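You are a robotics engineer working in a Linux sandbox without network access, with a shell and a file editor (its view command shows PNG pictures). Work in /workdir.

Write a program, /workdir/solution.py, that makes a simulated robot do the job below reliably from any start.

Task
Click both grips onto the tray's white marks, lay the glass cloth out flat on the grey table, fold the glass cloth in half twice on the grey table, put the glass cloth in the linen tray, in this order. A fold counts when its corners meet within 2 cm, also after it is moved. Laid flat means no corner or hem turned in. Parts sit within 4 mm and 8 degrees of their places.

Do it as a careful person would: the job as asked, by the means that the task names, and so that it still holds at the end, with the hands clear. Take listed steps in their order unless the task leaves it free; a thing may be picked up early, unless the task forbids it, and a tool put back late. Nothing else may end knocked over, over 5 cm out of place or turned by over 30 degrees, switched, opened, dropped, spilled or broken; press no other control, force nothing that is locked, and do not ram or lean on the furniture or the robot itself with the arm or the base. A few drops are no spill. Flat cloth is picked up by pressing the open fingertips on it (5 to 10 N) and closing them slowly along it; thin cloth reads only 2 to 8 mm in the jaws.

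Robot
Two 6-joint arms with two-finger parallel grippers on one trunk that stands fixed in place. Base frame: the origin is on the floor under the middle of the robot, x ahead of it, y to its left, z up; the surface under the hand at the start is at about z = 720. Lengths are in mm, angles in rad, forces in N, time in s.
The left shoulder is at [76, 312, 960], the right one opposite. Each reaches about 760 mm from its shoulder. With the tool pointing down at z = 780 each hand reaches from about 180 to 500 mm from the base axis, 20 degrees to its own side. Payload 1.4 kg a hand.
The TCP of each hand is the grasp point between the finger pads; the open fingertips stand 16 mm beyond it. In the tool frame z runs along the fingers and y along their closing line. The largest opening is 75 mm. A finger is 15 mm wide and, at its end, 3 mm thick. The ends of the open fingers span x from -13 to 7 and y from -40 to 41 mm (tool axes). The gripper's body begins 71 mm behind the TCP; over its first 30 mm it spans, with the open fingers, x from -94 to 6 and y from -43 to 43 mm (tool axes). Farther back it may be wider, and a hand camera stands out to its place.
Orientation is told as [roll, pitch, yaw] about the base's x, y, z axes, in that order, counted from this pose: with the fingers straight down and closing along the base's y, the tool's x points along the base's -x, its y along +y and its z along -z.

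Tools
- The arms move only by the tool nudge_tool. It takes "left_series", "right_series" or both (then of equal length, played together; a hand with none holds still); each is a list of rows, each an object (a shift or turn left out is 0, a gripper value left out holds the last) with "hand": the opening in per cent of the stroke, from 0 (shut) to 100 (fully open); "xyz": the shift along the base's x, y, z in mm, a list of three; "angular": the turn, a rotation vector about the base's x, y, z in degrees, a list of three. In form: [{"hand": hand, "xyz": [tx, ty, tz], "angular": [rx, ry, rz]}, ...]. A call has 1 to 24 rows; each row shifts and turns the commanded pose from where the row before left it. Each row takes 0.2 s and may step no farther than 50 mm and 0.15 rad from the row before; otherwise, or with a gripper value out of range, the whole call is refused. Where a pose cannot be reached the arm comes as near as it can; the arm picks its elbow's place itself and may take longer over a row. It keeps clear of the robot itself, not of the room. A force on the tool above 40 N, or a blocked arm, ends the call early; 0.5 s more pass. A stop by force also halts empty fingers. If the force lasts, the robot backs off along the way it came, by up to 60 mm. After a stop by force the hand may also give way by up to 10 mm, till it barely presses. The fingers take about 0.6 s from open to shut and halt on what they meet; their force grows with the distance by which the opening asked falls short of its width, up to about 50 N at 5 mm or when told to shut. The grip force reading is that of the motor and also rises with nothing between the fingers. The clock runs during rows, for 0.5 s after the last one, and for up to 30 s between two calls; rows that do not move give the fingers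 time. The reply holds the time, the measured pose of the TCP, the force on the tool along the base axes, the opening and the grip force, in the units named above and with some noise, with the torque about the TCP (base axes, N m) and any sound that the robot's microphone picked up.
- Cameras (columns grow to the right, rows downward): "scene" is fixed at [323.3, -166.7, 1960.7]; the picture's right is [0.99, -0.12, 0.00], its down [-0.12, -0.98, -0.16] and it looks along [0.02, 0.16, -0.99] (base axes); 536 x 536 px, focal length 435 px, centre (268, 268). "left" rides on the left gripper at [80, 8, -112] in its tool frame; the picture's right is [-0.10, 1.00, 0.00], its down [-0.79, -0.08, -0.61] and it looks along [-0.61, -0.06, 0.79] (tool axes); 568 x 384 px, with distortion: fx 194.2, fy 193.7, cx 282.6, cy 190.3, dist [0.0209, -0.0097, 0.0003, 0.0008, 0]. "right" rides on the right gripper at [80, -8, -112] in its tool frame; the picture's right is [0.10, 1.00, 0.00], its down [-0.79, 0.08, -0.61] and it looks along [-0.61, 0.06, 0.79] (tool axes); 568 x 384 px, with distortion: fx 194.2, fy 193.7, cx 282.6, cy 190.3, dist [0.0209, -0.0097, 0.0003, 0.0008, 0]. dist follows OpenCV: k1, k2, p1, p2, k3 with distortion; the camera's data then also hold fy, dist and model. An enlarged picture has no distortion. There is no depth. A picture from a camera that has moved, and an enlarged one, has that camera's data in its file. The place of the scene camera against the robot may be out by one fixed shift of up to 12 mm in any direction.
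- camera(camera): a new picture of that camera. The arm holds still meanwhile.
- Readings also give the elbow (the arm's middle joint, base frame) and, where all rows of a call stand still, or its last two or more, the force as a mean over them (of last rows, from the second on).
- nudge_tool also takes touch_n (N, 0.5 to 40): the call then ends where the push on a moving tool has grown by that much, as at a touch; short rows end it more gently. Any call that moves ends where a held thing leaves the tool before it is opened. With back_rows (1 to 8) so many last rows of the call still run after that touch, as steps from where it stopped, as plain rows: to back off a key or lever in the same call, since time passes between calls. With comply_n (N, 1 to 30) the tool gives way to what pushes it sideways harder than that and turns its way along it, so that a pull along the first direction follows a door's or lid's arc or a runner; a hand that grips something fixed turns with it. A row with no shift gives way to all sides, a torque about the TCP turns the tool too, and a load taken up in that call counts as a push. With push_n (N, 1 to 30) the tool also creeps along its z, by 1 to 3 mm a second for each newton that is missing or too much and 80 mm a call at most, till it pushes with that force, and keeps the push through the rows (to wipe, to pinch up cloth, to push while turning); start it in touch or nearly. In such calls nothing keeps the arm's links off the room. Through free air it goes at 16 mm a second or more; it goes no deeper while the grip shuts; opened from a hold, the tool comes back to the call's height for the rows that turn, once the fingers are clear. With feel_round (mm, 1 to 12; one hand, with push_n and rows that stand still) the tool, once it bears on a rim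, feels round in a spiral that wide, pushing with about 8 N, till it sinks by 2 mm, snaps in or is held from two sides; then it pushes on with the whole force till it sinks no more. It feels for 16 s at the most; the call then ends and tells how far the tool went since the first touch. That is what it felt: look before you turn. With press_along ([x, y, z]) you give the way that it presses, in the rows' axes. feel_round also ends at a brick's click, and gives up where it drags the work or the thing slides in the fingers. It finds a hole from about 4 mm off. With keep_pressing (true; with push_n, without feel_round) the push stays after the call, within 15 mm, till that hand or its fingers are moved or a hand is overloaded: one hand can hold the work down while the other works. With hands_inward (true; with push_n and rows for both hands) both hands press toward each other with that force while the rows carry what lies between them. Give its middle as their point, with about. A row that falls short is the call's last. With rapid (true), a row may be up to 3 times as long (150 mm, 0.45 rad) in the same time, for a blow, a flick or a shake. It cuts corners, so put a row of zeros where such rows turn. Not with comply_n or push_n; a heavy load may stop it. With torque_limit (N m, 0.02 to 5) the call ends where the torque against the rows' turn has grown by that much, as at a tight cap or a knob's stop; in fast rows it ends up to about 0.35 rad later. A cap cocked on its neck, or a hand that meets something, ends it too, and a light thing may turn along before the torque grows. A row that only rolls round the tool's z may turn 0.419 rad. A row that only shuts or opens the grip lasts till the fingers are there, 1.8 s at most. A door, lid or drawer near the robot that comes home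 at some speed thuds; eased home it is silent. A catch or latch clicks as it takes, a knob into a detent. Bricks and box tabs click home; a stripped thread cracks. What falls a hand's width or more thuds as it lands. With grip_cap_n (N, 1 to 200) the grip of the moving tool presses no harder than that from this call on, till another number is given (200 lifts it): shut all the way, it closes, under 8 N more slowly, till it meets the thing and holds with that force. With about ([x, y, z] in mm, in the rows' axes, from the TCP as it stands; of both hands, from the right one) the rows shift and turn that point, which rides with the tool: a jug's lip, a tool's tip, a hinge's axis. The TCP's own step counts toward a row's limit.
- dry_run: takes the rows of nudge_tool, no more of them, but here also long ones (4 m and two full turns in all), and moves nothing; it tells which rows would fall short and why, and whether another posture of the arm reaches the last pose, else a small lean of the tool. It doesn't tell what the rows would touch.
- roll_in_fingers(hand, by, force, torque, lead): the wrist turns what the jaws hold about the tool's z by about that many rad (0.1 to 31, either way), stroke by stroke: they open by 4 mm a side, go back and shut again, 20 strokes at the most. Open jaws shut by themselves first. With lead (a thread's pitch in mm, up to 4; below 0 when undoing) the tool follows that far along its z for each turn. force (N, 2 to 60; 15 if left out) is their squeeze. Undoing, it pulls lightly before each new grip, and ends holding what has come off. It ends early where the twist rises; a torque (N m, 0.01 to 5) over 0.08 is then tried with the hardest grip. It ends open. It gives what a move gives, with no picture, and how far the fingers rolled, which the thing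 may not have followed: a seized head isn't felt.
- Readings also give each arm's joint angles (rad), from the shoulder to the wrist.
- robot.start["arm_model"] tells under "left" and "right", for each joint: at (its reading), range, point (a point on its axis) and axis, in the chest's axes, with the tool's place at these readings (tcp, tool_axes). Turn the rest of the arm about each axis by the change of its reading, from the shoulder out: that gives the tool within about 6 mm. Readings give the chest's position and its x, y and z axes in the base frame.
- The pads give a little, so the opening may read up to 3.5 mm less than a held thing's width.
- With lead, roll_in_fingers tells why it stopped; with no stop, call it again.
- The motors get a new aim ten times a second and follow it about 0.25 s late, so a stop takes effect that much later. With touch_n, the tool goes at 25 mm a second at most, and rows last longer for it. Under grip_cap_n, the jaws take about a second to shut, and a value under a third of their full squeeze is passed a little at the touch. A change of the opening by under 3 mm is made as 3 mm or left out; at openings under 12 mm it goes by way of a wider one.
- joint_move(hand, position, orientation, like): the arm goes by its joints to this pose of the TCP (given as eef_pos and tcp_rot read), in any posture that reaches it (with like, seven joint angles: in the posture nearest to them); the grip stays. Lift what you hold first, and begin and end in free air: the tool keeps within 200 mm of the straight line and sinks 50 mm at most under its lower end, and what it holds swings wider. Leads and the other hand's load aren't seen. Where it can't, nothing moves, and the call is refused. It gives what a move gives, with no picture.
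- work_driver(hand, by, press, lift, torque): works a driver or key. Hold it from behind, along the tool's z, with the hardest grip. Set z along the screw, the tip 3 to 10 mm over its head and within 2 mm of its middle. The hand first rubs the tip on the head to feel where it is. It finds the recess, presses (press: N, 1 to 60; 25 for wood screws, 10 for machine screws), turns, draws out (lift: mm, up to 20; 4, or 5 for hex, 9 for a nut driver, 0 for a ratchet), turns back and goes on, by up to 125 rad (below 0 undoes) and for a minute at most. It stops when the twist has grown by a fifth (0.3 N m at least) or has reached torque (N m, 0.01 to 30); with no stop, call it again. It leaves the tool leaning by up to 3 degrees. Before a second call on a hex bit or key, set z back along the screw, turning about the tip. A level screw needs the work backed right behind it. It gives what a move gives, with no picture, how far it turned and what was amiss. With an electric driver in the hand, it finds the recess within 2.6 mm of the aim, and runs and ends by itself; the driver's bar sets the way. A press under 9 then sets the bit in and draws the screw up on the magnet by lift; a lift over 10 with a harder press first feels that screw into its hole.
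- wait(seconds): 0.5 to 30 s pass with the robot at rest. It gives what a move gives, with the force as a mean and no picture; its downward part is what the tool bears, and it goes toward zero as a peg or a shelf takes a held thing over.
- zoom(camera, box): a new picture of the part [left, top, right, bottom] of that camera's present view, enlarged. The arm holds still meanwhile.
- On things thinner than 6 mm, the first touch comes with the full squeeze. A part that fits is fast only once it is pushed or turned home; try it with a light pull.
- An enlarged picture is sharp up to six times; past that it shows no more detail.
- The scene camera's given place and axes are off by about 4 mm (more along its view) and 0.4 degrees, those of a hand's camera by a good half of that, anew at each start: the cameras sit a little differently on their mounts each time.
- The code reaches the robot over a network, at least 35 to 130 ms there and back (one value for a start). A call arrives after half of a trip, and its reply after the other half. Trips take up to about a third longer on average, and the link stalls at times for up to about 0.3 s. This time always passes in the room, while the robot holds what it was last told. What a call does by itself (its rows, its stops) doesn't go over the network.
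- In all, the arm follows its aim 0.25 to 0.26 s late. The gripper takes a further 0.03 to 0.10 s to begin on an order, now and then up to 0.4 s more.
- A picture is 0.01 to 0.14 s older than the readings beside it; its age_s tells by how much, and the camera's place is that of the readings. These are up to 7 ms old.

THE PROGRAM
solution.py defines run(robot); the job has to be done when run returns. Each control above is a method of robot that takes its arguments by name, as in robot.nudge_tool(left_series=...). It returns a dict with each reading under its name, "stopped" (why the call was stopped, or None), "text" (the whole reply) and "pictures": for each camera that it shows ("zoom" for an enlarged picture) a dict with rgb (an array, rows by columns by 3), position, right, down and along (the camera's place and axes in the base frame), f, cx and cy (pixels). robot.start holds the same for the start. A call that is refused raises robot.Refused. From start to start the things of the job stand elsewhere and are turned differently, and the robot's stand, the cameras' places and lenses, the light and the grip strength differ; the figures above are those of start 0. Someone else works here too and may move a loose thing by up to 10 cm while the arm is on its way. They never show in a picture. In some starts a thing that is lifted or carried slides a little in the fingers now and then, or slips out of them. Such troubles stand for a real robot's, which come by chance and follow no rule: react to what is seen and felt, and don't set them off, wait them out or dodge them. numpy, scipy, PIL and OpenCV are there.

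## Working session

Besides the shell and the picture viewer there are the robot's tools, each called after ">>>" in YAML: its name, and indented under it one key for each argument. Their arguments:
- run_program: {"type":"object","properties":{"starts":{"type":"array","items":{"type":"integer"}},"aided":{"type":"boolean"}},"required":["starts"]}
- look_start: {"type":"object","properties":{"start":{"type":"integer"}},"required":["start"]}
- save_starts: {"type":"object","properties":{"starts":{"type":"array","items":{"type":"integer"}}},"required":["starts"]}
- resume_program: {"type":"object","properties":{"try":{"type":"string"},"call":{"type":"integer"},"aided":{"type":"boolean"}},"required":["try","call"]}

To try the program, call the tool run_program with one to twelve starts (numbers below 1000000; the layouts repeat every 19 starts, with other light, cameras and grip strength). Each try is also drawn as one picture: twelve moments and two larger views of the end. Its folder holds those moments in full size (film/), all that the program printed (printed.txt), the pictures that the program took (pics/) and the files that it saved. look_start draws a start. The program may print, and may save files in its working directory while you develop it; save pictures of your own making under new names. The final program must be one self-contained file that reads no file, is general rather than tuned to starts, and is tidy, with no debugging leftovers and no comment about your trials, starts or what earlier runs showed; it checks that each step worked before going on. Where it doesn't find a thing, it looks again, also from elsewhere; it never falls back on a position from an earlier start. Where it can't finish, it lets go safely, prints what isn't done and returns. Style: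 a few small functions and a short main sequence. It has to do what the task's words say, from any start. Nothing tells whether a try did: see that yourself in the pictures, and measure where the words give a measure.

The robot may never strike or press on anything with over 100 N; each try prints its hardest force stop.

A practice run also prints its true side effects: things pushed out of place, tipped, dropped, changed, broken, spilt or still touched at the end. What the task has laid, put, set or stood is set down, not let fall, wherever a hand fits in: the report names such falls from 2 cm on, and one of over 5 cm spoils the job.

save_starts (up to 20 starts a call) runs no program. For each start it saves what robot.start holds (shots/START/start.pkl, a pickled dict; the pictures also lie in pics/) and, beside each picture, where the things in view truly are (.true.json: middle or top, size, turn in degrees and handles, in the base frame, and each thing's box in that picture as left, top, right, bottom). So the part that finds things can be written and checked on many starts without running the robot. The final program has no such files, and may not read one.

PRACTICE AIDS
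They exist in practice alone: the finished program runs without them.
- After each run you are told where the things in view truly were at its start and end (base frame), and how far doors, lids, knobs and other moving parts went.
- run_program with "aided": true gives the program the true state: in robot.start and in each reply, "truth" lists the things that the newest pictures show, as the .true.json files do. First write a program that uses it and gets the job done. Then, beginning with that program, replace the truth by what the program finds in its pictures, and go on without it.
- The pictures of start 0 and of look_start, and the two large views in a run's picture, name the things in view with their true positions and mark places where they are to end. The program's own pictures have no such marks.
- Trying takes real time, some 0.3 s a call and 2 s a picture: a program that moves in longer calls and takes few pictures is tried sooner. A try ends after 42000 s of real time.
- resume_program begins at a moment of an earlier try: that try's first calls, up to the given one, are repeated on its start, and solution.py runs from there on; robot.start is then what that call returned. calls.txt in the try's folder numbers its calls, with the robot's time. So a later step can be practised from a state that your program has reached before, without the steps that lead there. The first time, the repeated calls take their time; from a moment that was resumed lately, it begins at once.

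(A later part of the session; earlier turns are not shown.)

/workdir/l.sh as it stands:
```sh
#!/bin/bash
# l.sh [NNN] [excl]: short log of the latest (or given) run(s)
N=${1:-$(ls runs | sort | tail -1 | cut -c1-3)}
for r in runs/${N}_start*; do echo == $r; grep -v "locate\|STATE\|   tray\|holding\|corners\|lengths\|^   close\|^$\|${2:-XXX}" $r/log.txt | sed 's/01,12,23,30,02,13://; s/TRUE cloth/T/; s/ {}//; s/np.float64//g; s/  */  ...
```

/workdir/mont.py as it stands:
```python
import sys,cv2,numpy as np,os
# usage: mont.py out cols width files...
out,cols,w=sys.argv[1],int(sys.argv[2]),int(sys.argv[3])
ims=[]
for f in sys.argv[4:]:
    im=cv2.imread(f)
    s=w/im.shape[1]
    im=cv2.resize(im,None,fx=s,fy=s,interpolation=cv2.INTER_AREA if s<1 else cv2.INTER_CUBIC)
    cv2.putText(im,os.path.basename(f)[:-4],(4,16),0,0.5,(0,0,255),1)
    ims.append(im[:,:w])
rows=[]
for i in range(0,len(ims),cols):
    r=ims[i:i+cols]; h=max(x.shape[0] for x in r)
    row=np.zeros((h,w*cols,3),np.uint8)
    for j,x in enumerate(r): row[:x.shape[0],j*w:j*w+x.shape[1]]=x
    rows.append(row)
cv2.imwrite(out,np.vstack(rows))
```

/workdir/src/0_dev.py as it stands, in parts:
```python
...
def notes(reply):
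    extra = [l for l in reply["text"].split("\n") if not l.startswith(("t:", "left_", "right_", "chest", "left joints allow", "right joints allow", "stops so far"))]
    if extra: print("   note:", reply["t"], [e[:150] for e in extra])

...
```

```bash
cd /workdir && ./st.py 148
```

```text
148_start48 t 514.5 grips ; spread 0.41 h63 ; spread w2.5 w2.8 0.99 h13 ; fold1 w1.6 w2.2 [-6,7,2][-8,7,1] 9/11 ; fold2 w6.8 [-7,11,-19][-11,9,-20] 23/25|9/12|30/22 ; uncurl [-4,2,-4][-8,-4,-12] 6/15|10/13|18/8 ; slide [-4,1,-5][-9,-3,-12] 6/15|9/13|19/9 ; stow !stopped in row 12 (right hand): the arm was b [-1,1,-5][-10,2,-11] 5/15|7/12|16/9 ; stow !stopped in row 12 (right hand): the force on [-2,1,-6][-11,0,-11] 6/16|7/10|15/10 ; slide [-3,1,-6][-10,-1,-11] 7/15|7/9|15/10 ; stow !stopped in row 13 (right hand): the force on [-3,1,-4][-11,-2,-10] 5/15|6/9|14/8 ; slide [-3,1,-5][-11,-3,-10] 6/15|7/9|14/9 ; stow !the fingers do not hold all four layers. ?
148_start49 t 547.1 grips ; spread 0.41 h64 ; spread w0.0 !the corner is no longer there. 0.44 h61 ; spread w2.2 w2.0 0.98 h9 ; fold1 w2.2 w2.2 [-10,0,2][-3,2,3] 10/5 ; fold2 w4.4 [0,5,-12][4,10,-16] 13/19|9/7|18/17 ; uncurl [1,3,-3][5,4,-8] 4/10|9/6|8/12 ; slide [1,2,-3][5,4,-8] 4/10|9/6|8/11 ; stow !the fingers do not hold all four layers. [5,2,-3][4,7,-8] 6/11|3/7|9/9 ; stow !the packet's end would not rise. [3,2,-4][3,6,-8] 5/10|3/5|9/8 ; slide [2,3,-4][2,6,-9] 5/11|3/5|10/7 ; stow !stopped in row 1 (right hand): the force on t [2,3,-2][1,3,-8] 4/9|3/5|7/6 ; slide ?
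148_start50 t 359.7 grips ; spread 0.42 h54 ; spread w2.6 w2.6 0.99 h8 ; fold1 w2.2 w2.2 [-9,1,1][-8,6,1] 9/10 ; fold2 w3.6 !a stripe is not in sight. [-18,8,-16][5,66,-11] 25/67|9/61|68/21 ; uncurl [-15,3,-5][0,4,-5] 16/6|9/9|12/10 ; slide [-15,4,-6][0,5,-6] 17/8|9/8|12/11 ; stow [15,9,-8][-47,-74,-3] 19/88|98/12|17/82
148_start51 t 390.2 grips ; spread 0.4 h64 ; spread w2.3 w2.6 0.97 h8 ; fold1 w1.3 w2.6 [-11,0,1][-10,7,0] 11/12 ; fold2 w4.0 !a stripe is not in sight. [-12,-11,-9][-5,-6,-11] 19/13|11/6|20/14 ; uncurl [-13,-14,-4][-5,-16,-7] 20/18|12/4|23/17 ; slide [-14,-13,-7][-6,-14,-9] 20/18|12/4|23/17 ; stow !a place is out of reach. [8,35,2][82,-61,5] 36/102|122/10|41/102
148_start52 t 459.4 grips ; spread 0.43 h62 ; spread w2.2 w2.2 !stopped in row 2 (right hand): the force on t 0.97 h15 ; spread w2.2 w2.2 0.97 h7 ; fold1 w2.2 w2.2 !stopped in row 11 (right hand): the force on [-60,40,0][-65,16,3] 72/67 ; fold2 !stopped in row 3 (right hand): the arm was bl [87,460,-3][82,436,0] 468/444|72/67|477/445 ; fold2 w5.8 [-12,4,-15][39,-33,-23] 20/56|70/14|30/61 ; uncurl [-10,4,-2][41,-38,-4] 11/56|74/9|18/64 ; slide [-11,3,-2][44,-33,-4] 12/55|73/9|18/62 ; stow !a place is out of reach. [-10,80,1][46,93,-7] 81/104|61/9|89/99
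148_start53 t 393.3 grips ; spread 0.41 h62 ; spread w2.7 w2.7 0.98 h8 ; fold1 w2.3 w2.7 [-10,0,1][-4,2,2] 10/5 ; fold2 w4.9 [2,10,-19][8,14,-20] 22/26|9/4|24/25 ; uncurl [4,5,-1][9,9,-4] 6/13|9/6|9/14 ; slide [4,4,-1][10,8,-6] 6/14|9/6|9/14 ; stow [11,-10,0][-26,-18,-4] 15/32|37/4|15/31
148_start54 t 230.7 grips ; spread 0.4 h65 ; spread w2.2 w2.2 0.98 h9 ; fold1 w2.3 w0.0 w0.0 w0.0 !the cloth's middle would not be pinched. [-291,27,0][-333,28,2] 292/334
148_start55 t 347.1 grips ; spread 0.41 h63 ; spread w2.5 w2.5 0.98 h7 ; fold1 w2.2 w2.2 [-7,0,2][-8,2,3] 7/9 ; fold2 w4.2 [5,-2,-1][2,4,-12] 5/13|6/15|12/11 ; uncurl [6,-1,-2][3,1,-5] 6/6|7/11|6/14 ; slide [6,-1,-2][3,2,-5] 6/6|7/11|7/14 ; stow !the fingers do not hold all four layers. [4,0,-2][-3,-1,-7] 4/8|6/14|11/11 ; stow !the hand camera does not see things where the ?
```

```bash
cd /workdir && cat > sec.sh <<'E'
#!/bin/bash
# sec.sh RUN step starts... : log of that step
R=$1; S=$2; shift 2
for s in "$@"; do echo == $s; awk -v s="STEP $S" '/^STEP/{f=($0==s)} f' runs/${R}_start$s/log.txt | grep -v "locate\|STATE\|   tray\|corners\|felt\|  end \|box\|${X:-XXX}" | sed 's/np.float64//g; s/array//g; s/  */ /g; s/01,12,23,30,02,13://; s/TRUE cloth/T/; s/; the commanded.*//' | cut -c1-${W:-170}; done
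E
chmod +x sec.sh; X="TRUE" ./sec.sh 148 stow 48 49 50 51 52 53 55
```

```text
== 48
STEP stow
 mouth -5.2 6.0 wide 29.5 high 16.4
 arch w 53.9 roll 2.0 [-3.1, -4.4, 23.8] 0.16 [11. 9. -0.4]
 peek in [ 1.3 17.6 1.3] [[419, 57, 751]] c0 [361 77 723] 0-3 [-3 2 -1] 1-2 [-8 -2 -7] 0-1 [-5 8 2] 3-2 [-10 4 -4]
 note: 337.4 ['the right forearm leant on something, up to 15 N', 'stopped in row 12 (right hand): the arm was blocked (forearm on something outside)
Looking again: stopped in row 12 (right hand): the arm was blocked (forearm on something outside)
STEP stow
 mouth -11.7 14.0 wide 7.0 high 7.1
 arch w 54.9 roll 2.0 [-3.1, -3.7, 22.1] -0.11 [10.9 12.2 -0.7]
 mouth -14.2 16.0 wide 3.0 high 4.7
 arch w 50.8 roll 2.0 [-3.6, -4.9, 23.7] -0.08 [13. 14.5 -0.8]
 mouth -15.7 3.5 wide 12.0 high 11.2
 arch w 54.9 roll 4.4 [0.6, -2.5, 26.5] -0.01 [2.2 4.9 0.9]
 mouth -15.5 2.5 wide 7.0 high 7.9
 arch w 50.8 roll 4.4 [-0.3, -3.1, 26.4] 0.05 [2.2 5.7 1.1]
 note: 403.8 ['stopped in row 12 (right hand): the force on the tool passed its limit at 44 N (the readings are from after the stop) (hand on the other arm); the com']
Looking again: stopped in row 12 (right hand): the force on the tool passed its limit at 44 N (the readings are from after the stop) (hand on the other arm)
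STEP stow
 mouth -8.0 12.5 wide 12.0 high 11.3
 arch w 55.8 roll 2.0 [-1.3, -3.9, 23.9] -0.02 [11.8 10.6 -0.7]
 mouth -10.3 13.0 wide 10.5 high 9.6
 arch w 50.8 roll 2.0 [-2.1, -2.8, 23.8] 0.19 [13.4 12.6 -0.9]
 mouth -7.7 -0.5 wide 14.5 high 14.3
 arch w 55.2 roll 4.9 [-1.0, -3.6, 26.6] -0.13 [3. 5.4 1.7]
 mouth -8.8 -3.0 wide 15.0 high 10.9
 arch w 50.5 roll 4.9 [0.9, -2.1, 26.1] 0.1 [3.7 6.6 2.7]
 note: 490.2 ['stopped in row 13 (right hand): the force on the tool passed its limit at 42 N (the readings are from after the stop) (hand on the other arm); the com']
Looking again: stopped in row 13 (right hand): the force on the tool passed its limit at 42 N (the readings are from after the stop) (hand on the other arm)
STEP stow
 mouth -7.0 10.0 wide 16.5 high 14.0
 arch w 55.8 roll 2.0 [-4.2, -3.8, 24.5] -0.33 [11. 7.9 -0.8]
 peek in [ 6.4 19.5 1.2] [[437, 57, 751]] c0 [335 54 722] 0-3 [-3 1 -4] 1-2 [-12 -2 -9] 0-1 [1 6 1] 3-2 [-8 3 -4]
 peek alone 0.0 [[332, 25, 752]] c0 [327 -31 722] 0-3 [-7 3 -7] 1-2 [-21 4 -10] 0-1 [2 7 1] 3-2 [-12 8 -2]
Looking again: the fingers do not hold all four layers.
 note: 574.0 ['left hand out of reach, approached as far as the arm can: row 3 (row 3: joint 4 at its end (1 is at the shoulder); short by 6.0 mm and 0.017 rad)']
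== 49
STEP stow
 mouth 3.6 -1.5 wide 29.5 high 14.6
 arch w 55.2 roll 2.0 [-2.9, -3.6, 23.8] -0.01 [ 4.3 3.8 -0.7]
 peek in [ 1.2 15.7 1.2] [[415, -10, 751]] c0 [349 -1 722] 0-3 [ 4 0 -4] 1-2 [ 6 1 -8] 0-1 [-7 1 1] 3-2 [-5 2 -3]
 peek alone 3.2 [[408, -16, 751]] c0 [339 -10 732] 0-3 [3 0 1] 1-2 [ 3 10 -11] 0-1 [-1 -4 11] 3-2 [-1 6 -1]
Looking again: the fingers do not hold all four layers.
 note: 384.4 ['the right forearm leant on something, up to 41 N', 'hardest press of base, trunk or arm so far: 40 N', 'stopped in row 4 (right hand): the arm was blocked 
 note: 385.6 ['the right forearm leant on something, up to 4 N', 'hardest press of base, trunk or arm so far: 40 N']
 note: 386.6 ['the right forearm leant on something, up to 5 N', 'hardest press of base, trunk or arm so far: 40 N']
 note: 390.5 ['the right forearm leant on something, up to 4 N', 'hardest press of base, trunk or arm so far: 40 N']
STEP stow
 note: 392.8 ['hardest press of base, trunk or arm so far: 40 N']
 note: 396.6 ['hardest press of base, trunk or arm so far: 40 N']
 note: 398.0 ['hardest press of base, trunk or arm so far: 40 N']
 note: 399.3 ['hardest press of base, trunk or arm so far: 40 N']
 note: 400.1 ['hardest press of base, trunk or arm so far: 40 N']
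 note: 401.0 ['hardest press of base, trunk or arm so far: 40 N']
 note: 402.7 ['hardest press of base, trunk or arm so far: 40 N']
 note: 403.5 ['hardest press of base, trunk or arm so far: 40 N']
 note: 405.8 ['hardest press of base, trunk or arm so far: 40 N']
 note: 407.1 ['hardest press of base, trunk or arm so far: 40 N']
 note: 408.5 ['hardest press of base, trunk or arm so far: 40 N']
 note: 409.3 ['hardest press of base, trunk or arm so far: 40 N']
 note: 410.2 ['hardest press of base, trunk or arm so far: 40 N']
 note: 411.2 ['hardest press of base, trunk or arm so far: 40 N']
 note: 414.2 ['hardest press of base, trunk or arm so far: 40 N']
 note: 416.2 ['hardest press of base, trunk or arm so far: 40 N']
 mouth -3.5 4.0 wide 3.5 high 5.0
 arch w 54.6 roll 2.0 [-3.1, -3.5, 23.6] -0.08 [ 7.3 5.7 -0.5]
 note: 418.1 ['hardest press of base, trunk or arm so far: 40 N']
 mouth -6.8 21.5 wide 37.5 high 7.6
 arch w 48.8 roll 2.0 [-1.7, -3.8, 24.2] 0.07 [10. 8. -0.6]
 note: 419.7 ['hardest press of base, trunk or arm so far: 40 N']
 note: 421.4 ['hardest press of base, trunk or arm so far: 40 N']
 note: 422.9 ['hardest press of base, trunk or arm so far: 40 N']
 note: 424.1 ['hardest press of base, trunk or arm so far: 40 N']
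 note: 424.9 ['hardest press of base, trunk or arm so far: 40 N']
 note: 425.8 ['hardest press of base, trunk or arm so far: 40 N']
 note: 426.6 ['hardest press of base, trunk or arm so far: 40 N']
 note: 427.6 ['hardest press of base, trunk or arm so far: 40 N']
 note: 428.6 ['hardest press of base, trunk or arm so far: 40 N']
 note: 431.9 ['hardest press of base, trunk or arm so far: 40 N']
 note: 433.7 ['hardest press of base, trunk or arm so far: 40 N', 'stopped in row 4 (right hand): the held thing left the tool
 mouth -1.7 -3.0 wide 12.5 high 4.8
 arch w 54.8 roll 4.2 [1.5, -0.4, 0.4] -0.07 [ 8.2 10. 11.3]
 note: 435.6 ['hardest press of base, trunk or arm so far: 40 N']
 mouth -6.2 0.0 wide 0.0 high 2.1
 arch w 49.0 roll 4.2 [-1.2, -1.6, 6.2] 0.11 [10.9 11.3 8.4]
 note: 437.2 ['hardest press of base, trunk or arm so far: 40 N']
 note: 438.9 ['hardest press of base, trunk or arm so far: 40 N']
 note: 440.3 ['hardest press of base, trunk or arm so far: 40 N']
 note: 441.9 ['hardest press of base, trunk or arm so far: 40 N']
 note: 442.7 ['hardest press of base, trunk or arm so far: 40 N']
 note: 443.8 ['hardest press of base, trunk or arm so far: 40 N']
 note: 447.0 ['hardest press of base, trunk or arm so far: 40 N']
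 note: 448.6 ['hardest press of base, trunk or arm so far: 40 N']
 mouth -14.3 -12.0 wide 11.5 high 12.3
 arch w 55.2 roll 6.6 [-1.5, -3.4, 25.2] 0.39 [-1.5 3.4 0.3]
 note: 450.5 ['hardest press of base, trunk or arm so far: 40 N']
 mouth -15.6 -11.5 wide 9.5 high 8.6
 arch w 51.4 roll 6.6 [-1.3, -3.4, 26.0] 0.44 [-0.4 4.2 0.4]
 note: 456.9 ['hardest press of base, trunk or arm so far: 40 N']
 note: 458.6 ['hardest press of base, trunk or arm so far: 40 N']
 note: 460.0 ['hardest press of base, trunk or arm so far: 40 N']
 note: 461.2 ['hardest press of base, trunk or arm so far: 40 N']
 note: 462.3 ['hardest press of base, trunk or arm so far: 40 N']
 note: 463.1 ['hardest press of base, trunk or arm so far: 40 N']
 note: 463.9 ['hardest press of base, trunk or arm so far: 40 N']
 note: 464.8 ['hardest press of base, trunk or arm so far: 40 N']
 note: 465.8 ['hardest press of base, trunk or arm so far: 40 N']
 note: 469.0 ['hardest press of base, trunk or arm so far: 40 N']
 note: 470.7 ['hardest press of base, trunk or arm so far: 40 N', 'stopped in row 4 (right hand): the held thing left the tool
 mouth -25.0 15.5 wide 13.0 high 4.5
 arch w 56.4 roll 6.5 [1.2, 0.4, 0.9] -0.17 [ 2.5 10.1 10.9]
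 note: 472.2 ['hardest press of base, trunk or arm so far: 40 N']
 mouth -25.0 0.0 wide 0.0 high 3.0
 arch w 50.6 roll 6.5 [-2.7, -2.3, 10.4] 0.17 [ 9.1 16.2 9.3]
 note: 473.9 ['hardest press of base, trunk or arm so far: 40 N']
 note: 475.6 ['hardest press of base, trunk or arm so far: 40 N']
 note: 477.0 ['hardest press of base, trunk or arm so far: 40 N']
Looking again: the packet's end would not rise.
 note: 478.0 ['hardest press of base, trunk or arm so far: 40 N']
 note: 479.0 ['hardest press of base, trunk or arm so far: 40 N']
 note: 480.1 ['hardest press of base, trunk or arm so far: 40 N']
 note: 484.1 ['hardest press of base, trunk or arm so far: 40 N']
STEP stow
 note: 503.8 ['hardest press of base, trunk or arm so far: 40 N']
 note: 507.6 ['hardest press of base, trunk or arm so far: 40 N']
 note: 509.0 ['hardest press of base, trunk or arm so far: 40 N']
 note: 510.4 ['hardest press of base, trunk or arm so far: 40 N']
 note: 511.2 ['hardest press of base, trunk or arm so far: 40 N']
 note: 512.0 ['hardest press of base, trunk or arm so far: 40 N']
 note: 513.6 ['hardest press of base, trunk or arm so far: 40 N']
 note: 514.8 ['hardest press of base, trunk or arm so far: 40 N']
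 note: 517.1 ['hardest press of base, trunk or arm so far: 40 N']
 note: 518.5 ['hardest press of base, trunk or arm so far: 40 N']
 note: 519.8 ['hardest press of base, trunk or arm so far: 40 N']
 note: 520.6 ['hardest press of base, trunk or arm so far: 40 N']
 note: 521.5 ['hardest press of base, trunk or arm so far: 40 N']
 note: 522.5 ['hardest press of base, trunk or arm so far: 40 N']
 note: 525.5 ['hardest press of base, trunk or arm so far: 40 N']
 note: 527.2 ['hardest press of base, trunk or arm so far: 40 N']
 mouth -0.7 -0.5 wide 16.5 high 15.1
 arch w 55.4 roll 2.0 [-3.7, -3.7, 22.3] -0.12 [ 5.3 3.7 -0.5]
 note: 528.6 ['hardest press of base, trunk or arm so far: 40 N']
 note: 530.0 ['hardest press of base, trunk or arm so far: 40 N']
 note: 531.1 ['hardest press of base, trunk or arm so far: 40 N']
 note: 532.1 ['hardest press of base, trunk or arm so far: 40 N']
 note: 532.9 ['hardest press of base, trunk or arm so far: 40 N']
 note: 533.8 ['hardest press of base, trunk or arm so far: 40 N']
 note: 535.1 ['hardest press of base, trunk or arm so far: 40 N']
 note: 536.8 ['hardest press of base, trunk or arm so far: 40 N']
 peek in [ 3.8 10.4 0.6] [[410, -11, 750]] c0 [300 -33 723] 0-3 [ 2 3 -2] 1-2 [-1 3 -8] 0-1 [-2 0 2] 3-2 [-5 0 -4]
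 note: 538.2 ['hardest press of base, trunk or arm so far: 40 N']
 note: 539.3 ['hardest press of base, trunk or arm so far: 40 N', 'stopped in row 1 (right hand): the force on the tool passed its limit at 48 N (the readings are from af
Looking again: stopped in row 1 (right hand): the force on the tool passed its limit at 48 N (the readings are from after the stop) (hand on the other arm)
 note: 540.5 ['hardest press of base, trunk or arm so far: 40 N']
 note: 541.7 ['hardest press of base, trunk or arm so far: 40 N']
 note: 542.9 ['left hand out of reach, approached as far as the arm can: row 3 (row 3: the arm would meet the other arm; short by 18.0 mm and 0.07 rad)', 'hardest press o
 note: 547.1 ['hardest press of base, trunk or arm so far: 40 N']
== 50
STEP stow
 mouth -3.5 8.0 wide 28.0 high 13.6
 arch w 55.9 roll 2.0 [-1.4, -3.3, 23.5] 0.29 [10.7 9.3 -0.1]
 peek in [ 1.1 12. 2.1] [[422, -66, 751]] c0 [348 -36 723] 0-3 [-12 6 -6] 1-2 [ 0 3 -7] 0-1 [-6 5 2] 3-2 [6 2 1]
 peek alone 3.6 [[418, -69, 750]] c0 [338 -40 725] 0-3 [-13 10 -10] 1-2 [ 8 8 -7] 0-1 [-7 4 4] 3-2 [14 2 7]
 holding left [ 417. -109.4 860.2] 14 20
 holding left [ 416.8 -119.4 936.5] 7 30
 holding left [ 416.8 -119.4 1021.5] -7 30
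 peek hang [[381, 269, 1007]] c0 [ 395 349 1000] 0-3 [ 8 11 8] 1-2 [ 43 -79 -23] 0-1 [-33 80 31] 3-2 [ 2 -10 0]
 peek low [[599, 249, 773]] c0 [615 335 769] 0-3 [ 6 14 10] 1-2 [-36 -73 -30] 0-1 [36 73 43] 3-2 [ -6 -14 3]
== 51
STEP stow
 mouth -0.1 4.5 wide 23.5 high 8.0
 arch w 55.8 roll 2.0 [-4.7, -2.9, 24.4] -0.19 [ 5.5 3.6 -0.7]
 mouth 1.6 2.5 wide 11.5 high 9.4
 arch w 50.2 roll 2.0 [-3.3, -4.0, 25.4] 0.06 [ 7.5 4.7 -0.5]
 mouth 0.4 2.0 wide 16.0 high 9.7
 arch w 55.4 roll 3.6 [-0.5, -3.2, 26.5] 0.0 [5.3 2.1 2.6]
 note: 352.9 ['stopped in row 1 (right hand): the held thing left the tool
 mouth -4.6 6.0 wide 25.5 high 10.5
 arch w 49.5 roll 3.6 [-0.1, 0.0, 0.3] -0.05 [13.9 9.1 13.9]
 peek in [0.1 5.1 0.8] [[413, 40, 750]] c0 [323 62 722] 0-3 [-16 -11 -5] 1-2 [-13 -14 -8] 0-1 [-10 5 1] 3-2 [-7 2 -2]
 peek alone 3.6 [[413, 48, 746]] c0 [321 63 724] 0-3 [-17 -7 -13] 1-2 [ -7 -7 -22] 0-1 [-11 5 3] 3-2 [-1 5 -6]
 holding left [413.4 8.2 855.9] 0 5
 holding left [413.4 -1.8 936.5] 0 10
 holding left [ 413.4 -1.8 1021.5] -7 10
 note: 383.2 ['left hand out of reach, approached as far as the arm can: row 20 (row 20: joint 4 at its end (1 is at the shoulder); short by 16.0 mm and 0.105 rad)']
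Looking again: a place is out of reach.
== 52
STEP stow
 mouth 7.1 1.0 wide 9.0 high 8.9
 arch w 55.0 roll 2.0 [-1.6, -3.0, 23.8] 0.17 [ 1.7 2.2 -1.1]
 mouth 5.8 5.5 wide 10.5 high 8.7
 arch w 50.6 roll 2.0 [-2.2, -4.9, 25.9] 0.13 [ 2.5 3.3 -1. ]
 note: 404.7 ['stopped in row 4 (right hand): the held thing left the tool
 mouth -0.0 0.0 wide 0.0 high 2.4
 arch w 54.7 roll 2.5 [0.8, -0.7, 1.7] -0.02 [8.5 7.4 6.8]
 mouth -3.2 0.0 wide 0.0 high 2.1
 arch w 50.9 roll 2.5 [-2.3, -1.9, 8.8] 0.19 [9.5 8.5 3.7]
 note: 417.6 ['stopped in row 3 (right hand): the held thing left the tool
 mouth -13.0 0.0 wide 0.0 high 0.7
 arch w 58.6 roll 4.5 [0.6, -0.6, 0.5] -0.06 [3.9 7. 7.2]
 mouth -12.1 0.0 wide 0.0 high 1.0
 arch w 50.6 roll 4.5 [-0.8, -0.9, 5.5] 0.17 [3.6 5. 3.9]
 note: 430.4 ['stopped in row 4 (right hand): the held thing left the tool
 mouth -18.3 -1.0 wide 23.0 high 22.9
 arch w 55.0 roll 5.3 [0.4, -0.9, 0.9] -0.04 [3.2 7. 7. ]
 peek in [2.2 3.7 1.5] [[406, -92, 751]] c0 [315 -38 721] 0-3 [-10 2 -2] 1-2 [ 41 -38 -5] 0-1 [-55 46 0] 3-2 [-4 6 -3]
 peek alone 4.8 [[404, -84, 746]] c0 [308 -40 729] 0-3 [-10 3 -6] 1-2 [ 41 -36 -15] 0-1 [-53 45 8] 3-2 [-2 6 -1]
 holding left [ 402.5 -123.6 855.6] 14 15
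 holding left [ 402.1 -133.6 936.5] 7 25
 holding left [ 402.1 -133.6 1021.5] -7 25
 note: 452.0 ["left hand out of reach, approached as far as the arm can: row 12 (row 12: the arm can't take that pose from this posture; short by 17.0 mm and 0.105 r"]
Looking again: a place is out of reach.
== 53
STEP stow
 mouth 0.6 -9.5 wide 10.5 high 6.0
 arch w 55.1 roll 2.0 [-3.3, -3.8, 25.3] 0.22 [ 9.5 8.6 -1.3]
 mouth -2.4 16.5 wide 15.5 high 8.4
 arch w 50.5 roll 2.0 [-0.1, -4.3, 24.9] 0.32 [11. 10.7 -1.3]
 mouth -16.5 2.0 wide 33.0 high 22.3
 arch w 55.1 roll 4.4 [-1.5, -4.1, 27.7] 0.2 [3. 5.6 1.5]
 peek in [ 1. 11.3 0.8] [[418, -24, 750]] c0 [337 -11 722] 0-3 [ 4 6 -1] 1-2 [ 9 6 -5] 0-1 [-8 2 1] 3-2 [-3 2 -3]
 peek alone 3.8 [[413, -25, 751]] c0 [329 -17 722] 0-3 [ 3 2 -2] 1-2 [ 22 10 -24] 0-1 [-11 1 1] 3-2 [ 8 9 -21]
 holding left [413.3 -65. 860.8] 7 15
 holding left [413.3 -75. 936.5] 7 20
 holding left [ 413.3 -75. 1021.5] -7 20
 peek hang [[342, 268, 1006]] c0 [ 311 327 1001] 0-3 [31 6 26] 1-2 [51 24 25] 0-1 [-11 7 13] 3-2 [ 9 25 12]
 peek low [[562, 274, 771]] c0 [547 336 762] 0-3 [-1 -9 12] 1-2 [ 9 -19 -33] 0-1 [ 9 10 33] 3-2 [ 19 0 -12]
 note: 389.4 ['the right forearm leant on something, up to 10 N', 'stopped in row 2 (right hand): the arm was blocked
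== 55
STEP stow
 note: 293.0 ['the right forearm leant on something, up to 8 N']
 note: 296.2 ['the right forearm leant on something, up to 6 N']
 note: 297.6 ['the right forearm leant on something, up to 6 N']
 note: 299.0 ['the right forearm leant on something, up to 5 N']
 note: 299.8 ['the right forearm leant on something, up to 4 N']
 note: 301.4 ['the right forearm leant on something, up to 4 N']
 note: 303.1 ['the right forearm leant on something, up to 7 N']
 mouth -5.5 -5.5 wide 33.0 high 14.3
 arch w 55.5 roll 2.0 [-3.8, -4.7, 25.1] -0.22 [ 6.5 5.4 -0.7]
 peek in [ 2.8 12.9 0.1] [[411, 85, 749]] c0 [286 58 722] 0-3 [ 4 0 -2] 1-2 [-5 -2 -8] 0-1 [-6 2 1] 3-2 [-15 0 -5]
 peek alone 0.0 [[412, 102, 749]] c0 [294 64 722] 0-3 [ 4 0 -2] 1-2 [-3 -1 -7] 0-1 [-6 2 1] 3-2 [-13 1 -4]
Looking again: the fingers do not hold all four layers.
STEP stow
Looking again: the hand camera does not see things where they were.
 note: 358.7 ['left hand out of reach, approached as far as the arm can: row 2 (row 2: the arm is stretched; short by 31.0 mm and 0.07 rad)']
```

```bash
cd /workdir && cat pk.py; ./pk.py 148 stow 7 228 50 51 52 53 55
```

```text
#!/usr/bin/env python3
# pk.py RUN step cols width [starts...] : montage of the pictures that a step saved (peeks and the cloth after it)
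import sys, glob, re, subprocess, os
n, step, cols, width, *starts = sys.argv[1:]
files = []
for d in sorted(glob.glob(f"runs/{n}_start*"), key=lambda d: int(d.split("start")[1])):
    if starts and d.split("start")[1] not in starts: continue
    pics = sorted(glob.glob(d + "/d[0-9]*.png"))
    cloths = [i for i, p in enumerate(pics) if p.endswith("_cloth.png")]
    steps, k = [], -1
    for l in open(d + "/log.txt"):
        if "TRUE cloth" in l: k += 1
        if l.startswith("STEP") and l.split()[1] == step: steps.append(k)
    if not steps: continue
    k = steps[-1] if step == "spread" else steps[0]
    part = pics[cloths[k] + 1:(cloths[k + 1] + 1 if k + 1 < len(cloths) else None)]
    files += [p for p in part if "loc_" not in p and "close" not in p]
subprocess.run(["python3", "mont.py", "m.png", cols, width, *files])
print(len(files))
35
```

View /workdir/m.png

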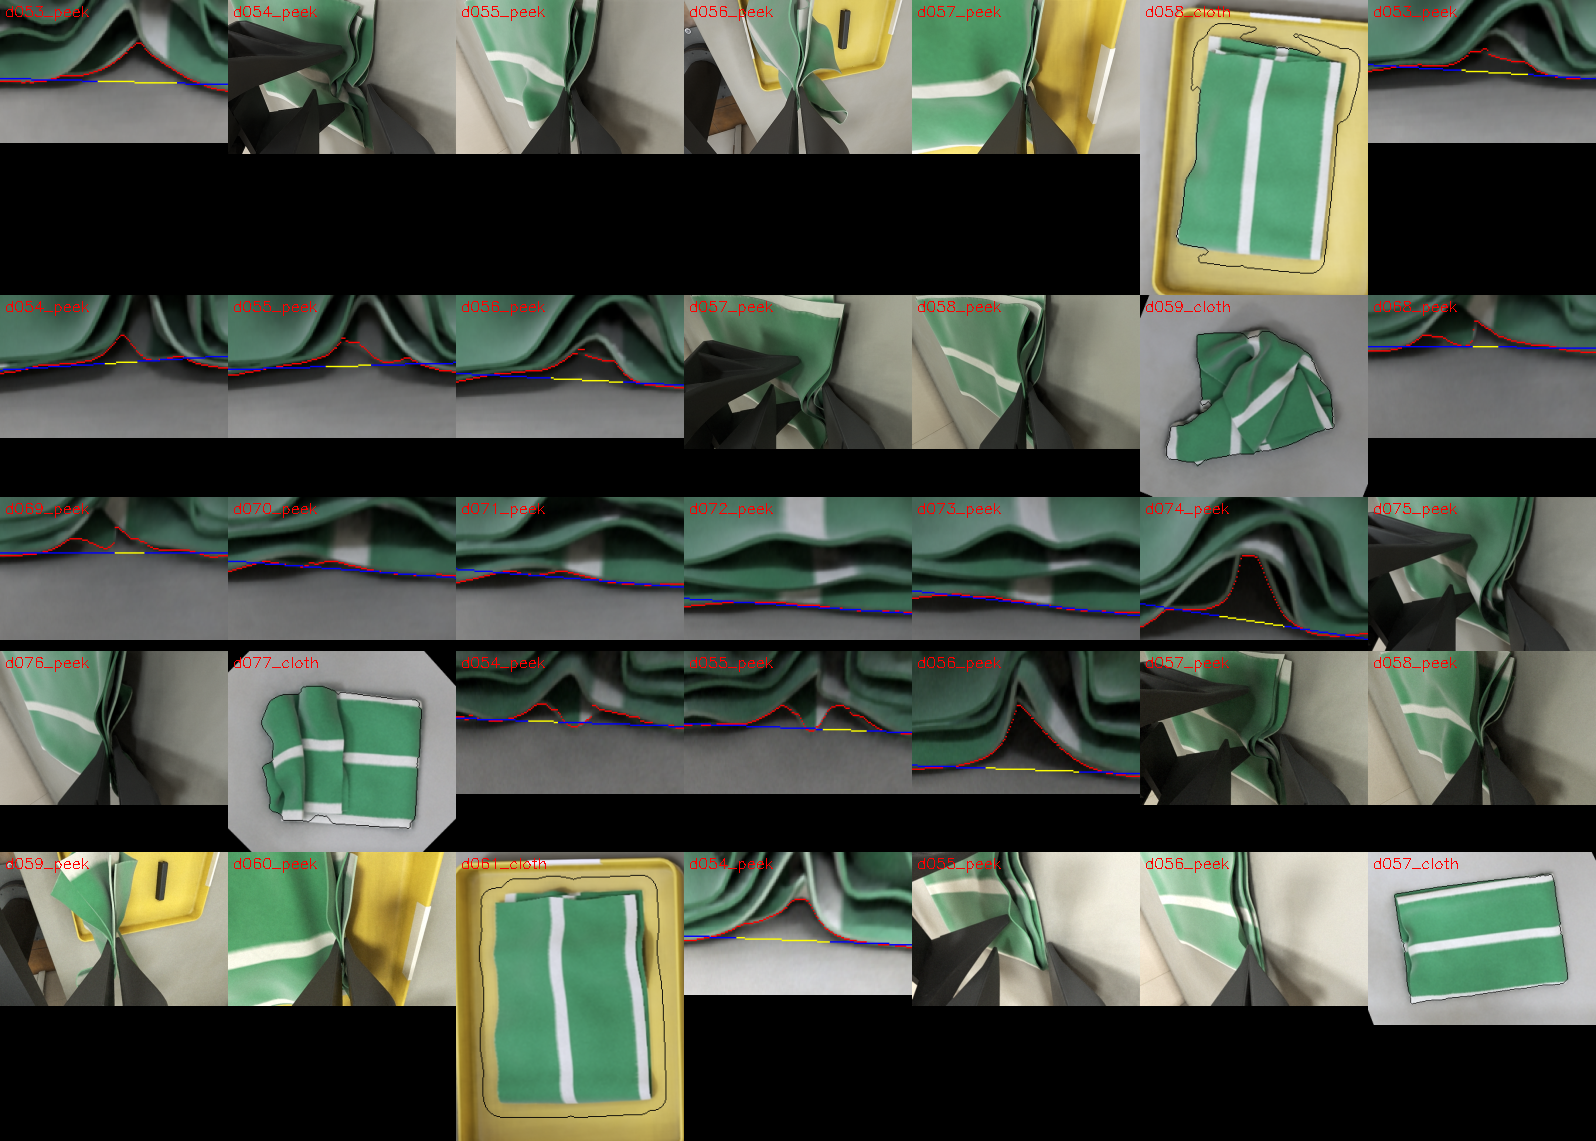

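```bash
cd /workdir; sed -i 's/"stops so far"))/"stops so far", "hardest press"))/' src/0_dev.py; cat dev/p1.py; echo ----; cat dev/c8.py; echo ----; sed -n 1,60p dev/c2.py
```

```text
BOX[:] = [150, 60, 420, 240]
def gather(rig, goals, narrow, force):
    for _ in range(6):
        with suppress(Trouble):
            rig.press(goals, force)
            rig.jaws(list(goals), *np.arange(max(rig.width(h) for h in goals) - 7, narrow + 3, -7), narrow)
            return

def crease_lip(rig, cloth, flat, narrow=22):
    near, far = flat["left"]
    line = bearing(far - near)
    way = heading(line + 90)
    edge = strip_end(rig, near + 0.75 * (far - near), line + 90)
    goal = leaning(rig, "left", at(edge - 18 * way, TOUCH), line, (10, 20, 0, 27))
    goals = {"left": Pose(goal.pos, tilted(goal.rot, way, 1.0))}
    approach(rig, cloth, goals, 48)
    goals = pinch(rig, goals)
    rig.move({"left": raised(goals["left"], narrow)}, step=15)
    peek(rig, ["left"], "high")
    rig.move({"left": raised(goals["left"], 5)}, step=15)
    rig.jaws(["left"], 14, 30)
    rig.move({"left": [raised(rig.pose("left"), height) for height in (0, 45)]}, step=12)
    peek(rig, ["left"], "up")
    park(rig, ["left"])

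def side_look(rig, cloth):
    centre, size, line = cloth.box()
    line = wrap(line - 90, 180)
    way = heading(line + 90)
    end = strip_end(rig, centre + size[0] / 2 * way, line + 90)
    rig.jaws(["left"], 60)
    rig.travel({"left": Pose(at(end + 30 * way + 60 * heading(line), TABLE + 70), tilted(facing(line), way, 50))})
    view = rig.peer("left", end, 60)
    save("peek", np.rot90(view.image, -1))
    park(rig, ["left"])

def chain(rig, narrow=22):
    tray, cloth = find_tray(rig), Cloth(rig)
    middle = min(-60, tray.right_edge() - 300)
    crease_lip(rig, cloth, cloth.flat_corners(), narrow)
    cloth = Cloth(rig); dump(rig)
    first_fold(rig, cloth, cloth.flat_corners(), middle)
    cloth = Cloth(rig); dump(rig)
    side_look(rig, cloth)
----
BOX[:] = [190, 100, 400, 240]
def wedge(place, degrees, tilt, opening):
    rot = tilted(facing(degrees, 0), heading(degrees + 90), tilt)
    return {"left": Pose(place - TIP * rot[:, 2] - opening / 2 * rot[:, 1], rot)}

def gather(rig, goals, narrow, force):
    for _ in range(6):
        try:
            rig.press(goals, force)
            rig.jaws(list(goals), *np.arange(max(rig.width(h) for h in goals) - 7, narrow + 3, -7), narrow)
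            return
        except Trouble as t:
            print("   stop", rig.width("left"))

def scoop(rig, push=10, gap=8, stages=((10, 3, 2), (20, 8, 5), (30, 14, 9), (35, 16, 22))):
    tray, cloth = find_tray(rig), Cloth(rig)
    centre, size, line = cloth.box()
    line = wrap(line - 90, 180)
    way, across = heading(line + 90), heading(line)
    end = strip_end(rig, centre + size[0] / 2 * way, line + 90) - 8 * across
    goals = wedge(at(end + gap * way, TABLE), line, 3.0, STROKE)
    approach(rig, cloth, goals, STROKE)
    goals = bear_down(rig, goals, 12)
    peek(rig, ["left"], "pressed")
    opening = STROKE - gap - push
    gather(rig, goals, opening, 12)
    peek(rig, ["left"], "buckled")
    pose = rig.pose("left")
    tip = at(pose.pos + TIP * pose.rot[:, 2] + opening / 2 * pose.rot[:, 1], TABLE)
    for tilt, up, inside in stages:
        with suppress(Trouble):
            rig.move(wedge(tip + up * UP - inside * way, line, tilt, opening), step=10)
        pose = rig.pose("left")
        peek(rig, ["left"], f"tip {(pose.pos + TIP * pose.rot[:, 2] + opening / 2 * pose.rot[:, 1] - tip).round(1)}")
    openings = np.linspace(opening, 12, 4)[1:]
    with suppress(Trouble):
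        rig.move(through(*(wedge(tip + up * UP - inside * way, line, tilt, o) for o in openings)), openings=openings)
    rig.jaws(["left"], 0)
    peek(rig, ["left"], f"shut {rig.width('left')}")
    rig.move({"left": raised(rig.pose("left"), 25)})
    peek(rig, ["left"], f"up {rig.width('left')}")
----
BOX[:] = [190, 90, 380, 230]
def swivel(rig, cloth, tray, gap=110):
    """Turn the packet under the fingertips, till its creased long side faces the tray."""
    centre, size, line = cloth.box()
    line = wrap(line - 90, 180)
    start = at(centre, TOUCH + 4)
    goal = at(tray.point(0, -125 - gap - 82, 0), TOUCH + 4)
    spin = 90 + tray.yaw - line
    print("   swivel", start, goal, spin)
    poses = [holding(rig, "right", start + s * (goal - start), facing(-20 + s * spin)) for s in np.linspace(0, 1, 7)]
    approach(rig, cloth, {"right": poses[0]}, 20)
    rig.settle({"right": raised(poses[0], 8)}, within=2, tries=2)
    rig.move({"right": raised(poses[0], 1)}, step=8)
    rig.press({"right": poses[0]}, 6)
    rig.move({"right": poses[1:]}, step=15, load=6 * UP)
    print("   lag", rig.pose("right").pos - poses[-1].pos, np.degrees(turn_between(poses[-1].rot, rig.pose("right").rot)))
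    peek(rig, ["right"], "turned")
    rig.move({"right": [raised(rig.pose("right"), height) for height in (0, 45)]}, step=12)
    park(rig, ["right"])

def both(rig, **k):
    swivel(rig, Cloth(rig), find_tray(rig))
    dump(rig)
    haul4(rig, **k)

def haul4(rig, tilt=45, opening=36, push=14, height=30, far=95, aside=0):
    tray, cloth = find_tray(rig), Cloth(rig)
    centre, size, line = cloth.box()
    print("   packet", centre, size, line, tray.local(centre))
    way = heading(line + 90)
    end = strip_end(rig, centre + size[1] / 2 * way, line + 90) + aside * heading(line)
    def wedge(place, degrees, tilt, opening):
        ahead = heading(degrees + 90)
        rot = tilted(facing(degrees, 0), ahead, tilt)
        return {"left": Pose(place - TIP * rot[:, 2] - (opening / 2 + 3) * rot[:, 1], rot)}
    def scoop(inside, opening, z=0):
        return wedge(at(end - inside * way, TABLE + z), line, tilt, opening)
    print("   reach", rig.reaches("left", scoop(0, opening)["left"]), scoop(0, opening)["left"].rot[:, 1])
    approach(rig, cloth, scoop(-12, opening), opening)
    rig.settle(scoop(-12, opening, 6))
    rig.press(scoop(-12, opening), 3)
    peek(rig, ["left"], "down")
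    extra = 0
    for _ in range(4):
        rig.move(scoop(push + extra, opening), step=8, load=2 * UP + 2 * way)
        miss = (rig.pose("left").pos - scoop(push, opening)["left"].pos) @ way
        print("   short", round(miss, 1), rig.pose("left").pos - scoop(push, opening)["left"].pos)
        if miss < 3: break
        extra += miss
    peek(rig, ["left"], "under")
    openings = np.linspace(opening, 6, 5)[1:]
    with suppress(Trouble):
        rig.move(through(*(scoop(push + extra, o) for o in openings)), load=2 * UP + 2 * way, openings=openings)
    rig.jaws(["left"], 0)
    peek(rig, ["left"], "shut")
    rig.move(scoop(-10, 5, 20), step=12)
    peek(rig, ["left"], f"pinched {[rig.width('left')]}")
    check_hold(rig, ["left"])
    a, c = tray.local(end)
    def over(along, across, z, share=1.0, t=tilt):
```

```bash
cd /workdir && ls runs/126_*/d*peek.png | wc -l; python3 mont.py m.png 5 320 $(ls runs/126_*/d*peek.png | head -10) $(ls runs/140_*/d*peek.png | head -10); ./l.sh 126 "felt\|  end \|note\|box" | head -30
```

```text
9
== runs/126_start43
 T [[343, 20, 722], [351, 19, 721], [363, 18, 732], [358, 21, 729]] 0.26 739.0 [ 8.1 16.3 6.6 16.6 22.4 10.8]
 swivel [ 429.2 -108.1 740.5] [393.5 -80.3 740.5] 83.10650778884512
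 lag [ 4.2 -3.1 -2.9] [-0.8 -0.1 -0.4]
 peek turned [[398, -83, 738]] c0 [ 269 -124 722] 0-3 [ -4 -14 -8] 1-2 [ -5 -11 -12] 0-1 [-3 -7 1] 3-2 [-4 -4 -3]
 T [[269, -124, 722], [272, -117, 721], [278, -106, 733], [274, -110, 730]] 0.27 739.0 [ 7.7 17.3 6.4 16.9 22.9 11.6]
 packet [404.5 -89.5 722. ] [254.11502075195312, 154.38182067871094] -19.890579223632812 [ 12.2 -324.5]
 reach True [ 0.2 0.7 -0.7]
 peek down [[432, -9, 745]] c0 [ 269 -124 722] 0-3 [ -5 -14 -8] 1-2 [ -6 -11 -12] 0-1 [-3 -7 1] 3-2 [-4 -4 -3]
 short -4.6 [-2.1 -4.1 -1.1]
 peek under [[422, -38, 745]] c0 [ 268 -124 722] 0-3 [ -4 -14 -8] 1-2 [ -5 -11 -12] 0-1 [-3 -7 1] 3-2 [-4 -4 -3]
 peek shut [[421, -35, 740]] c0 [ 269 -123 722] 0-3 [ -4 -14 -8] 1-2 [ -5 -11 -12] 0-1 [-3 -7 1] 3-2 [-4 -4 -3]
 peek pinched [4.9] [[432, -3, 752]] c0 [279 -87 722] 0-3 [ -4 -14 -8] 1-2 [ -5 -11 -12] 0-1 [-3 -6 1] 3-2 [-4 -3 -3]
 peek rim [] c0 [298 28 722] 0-3 [ -1 -13 -4] 1-2 [ -1 -10 -8] 0-1 [-2 -7 1] 3-2 [-2 -4 -3]
 peek mid [] c0 [331 148 746] 0-3 [ 3 -7 13] 1-2 [ 3 -10 6] 0-1 [-2 0 4] 3-2 [-2 -3 -3]
 peek in [] c0 [341 217 728] 0-3 [ 2 -17 -2] 1-2 [ 3 -19 -8] 0-1 [-3 0 1] 3-2 [-2 -2 -5]
 peek open [[453, 329, 759]] c0 [341 217 728] 0-3 [ 3 -17 -4] 1-2 [ 3 -18 -10] 0-1 [-2 -1 2] 3-2 [-2 -2 -4]
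 T [[341, 217, 728], [343, 218, 726], [340, 236, 736], [339, 234, 732]] 0.21 777.0 [ 3. 20.8 4.6 17.6 20.6 17.5]
```

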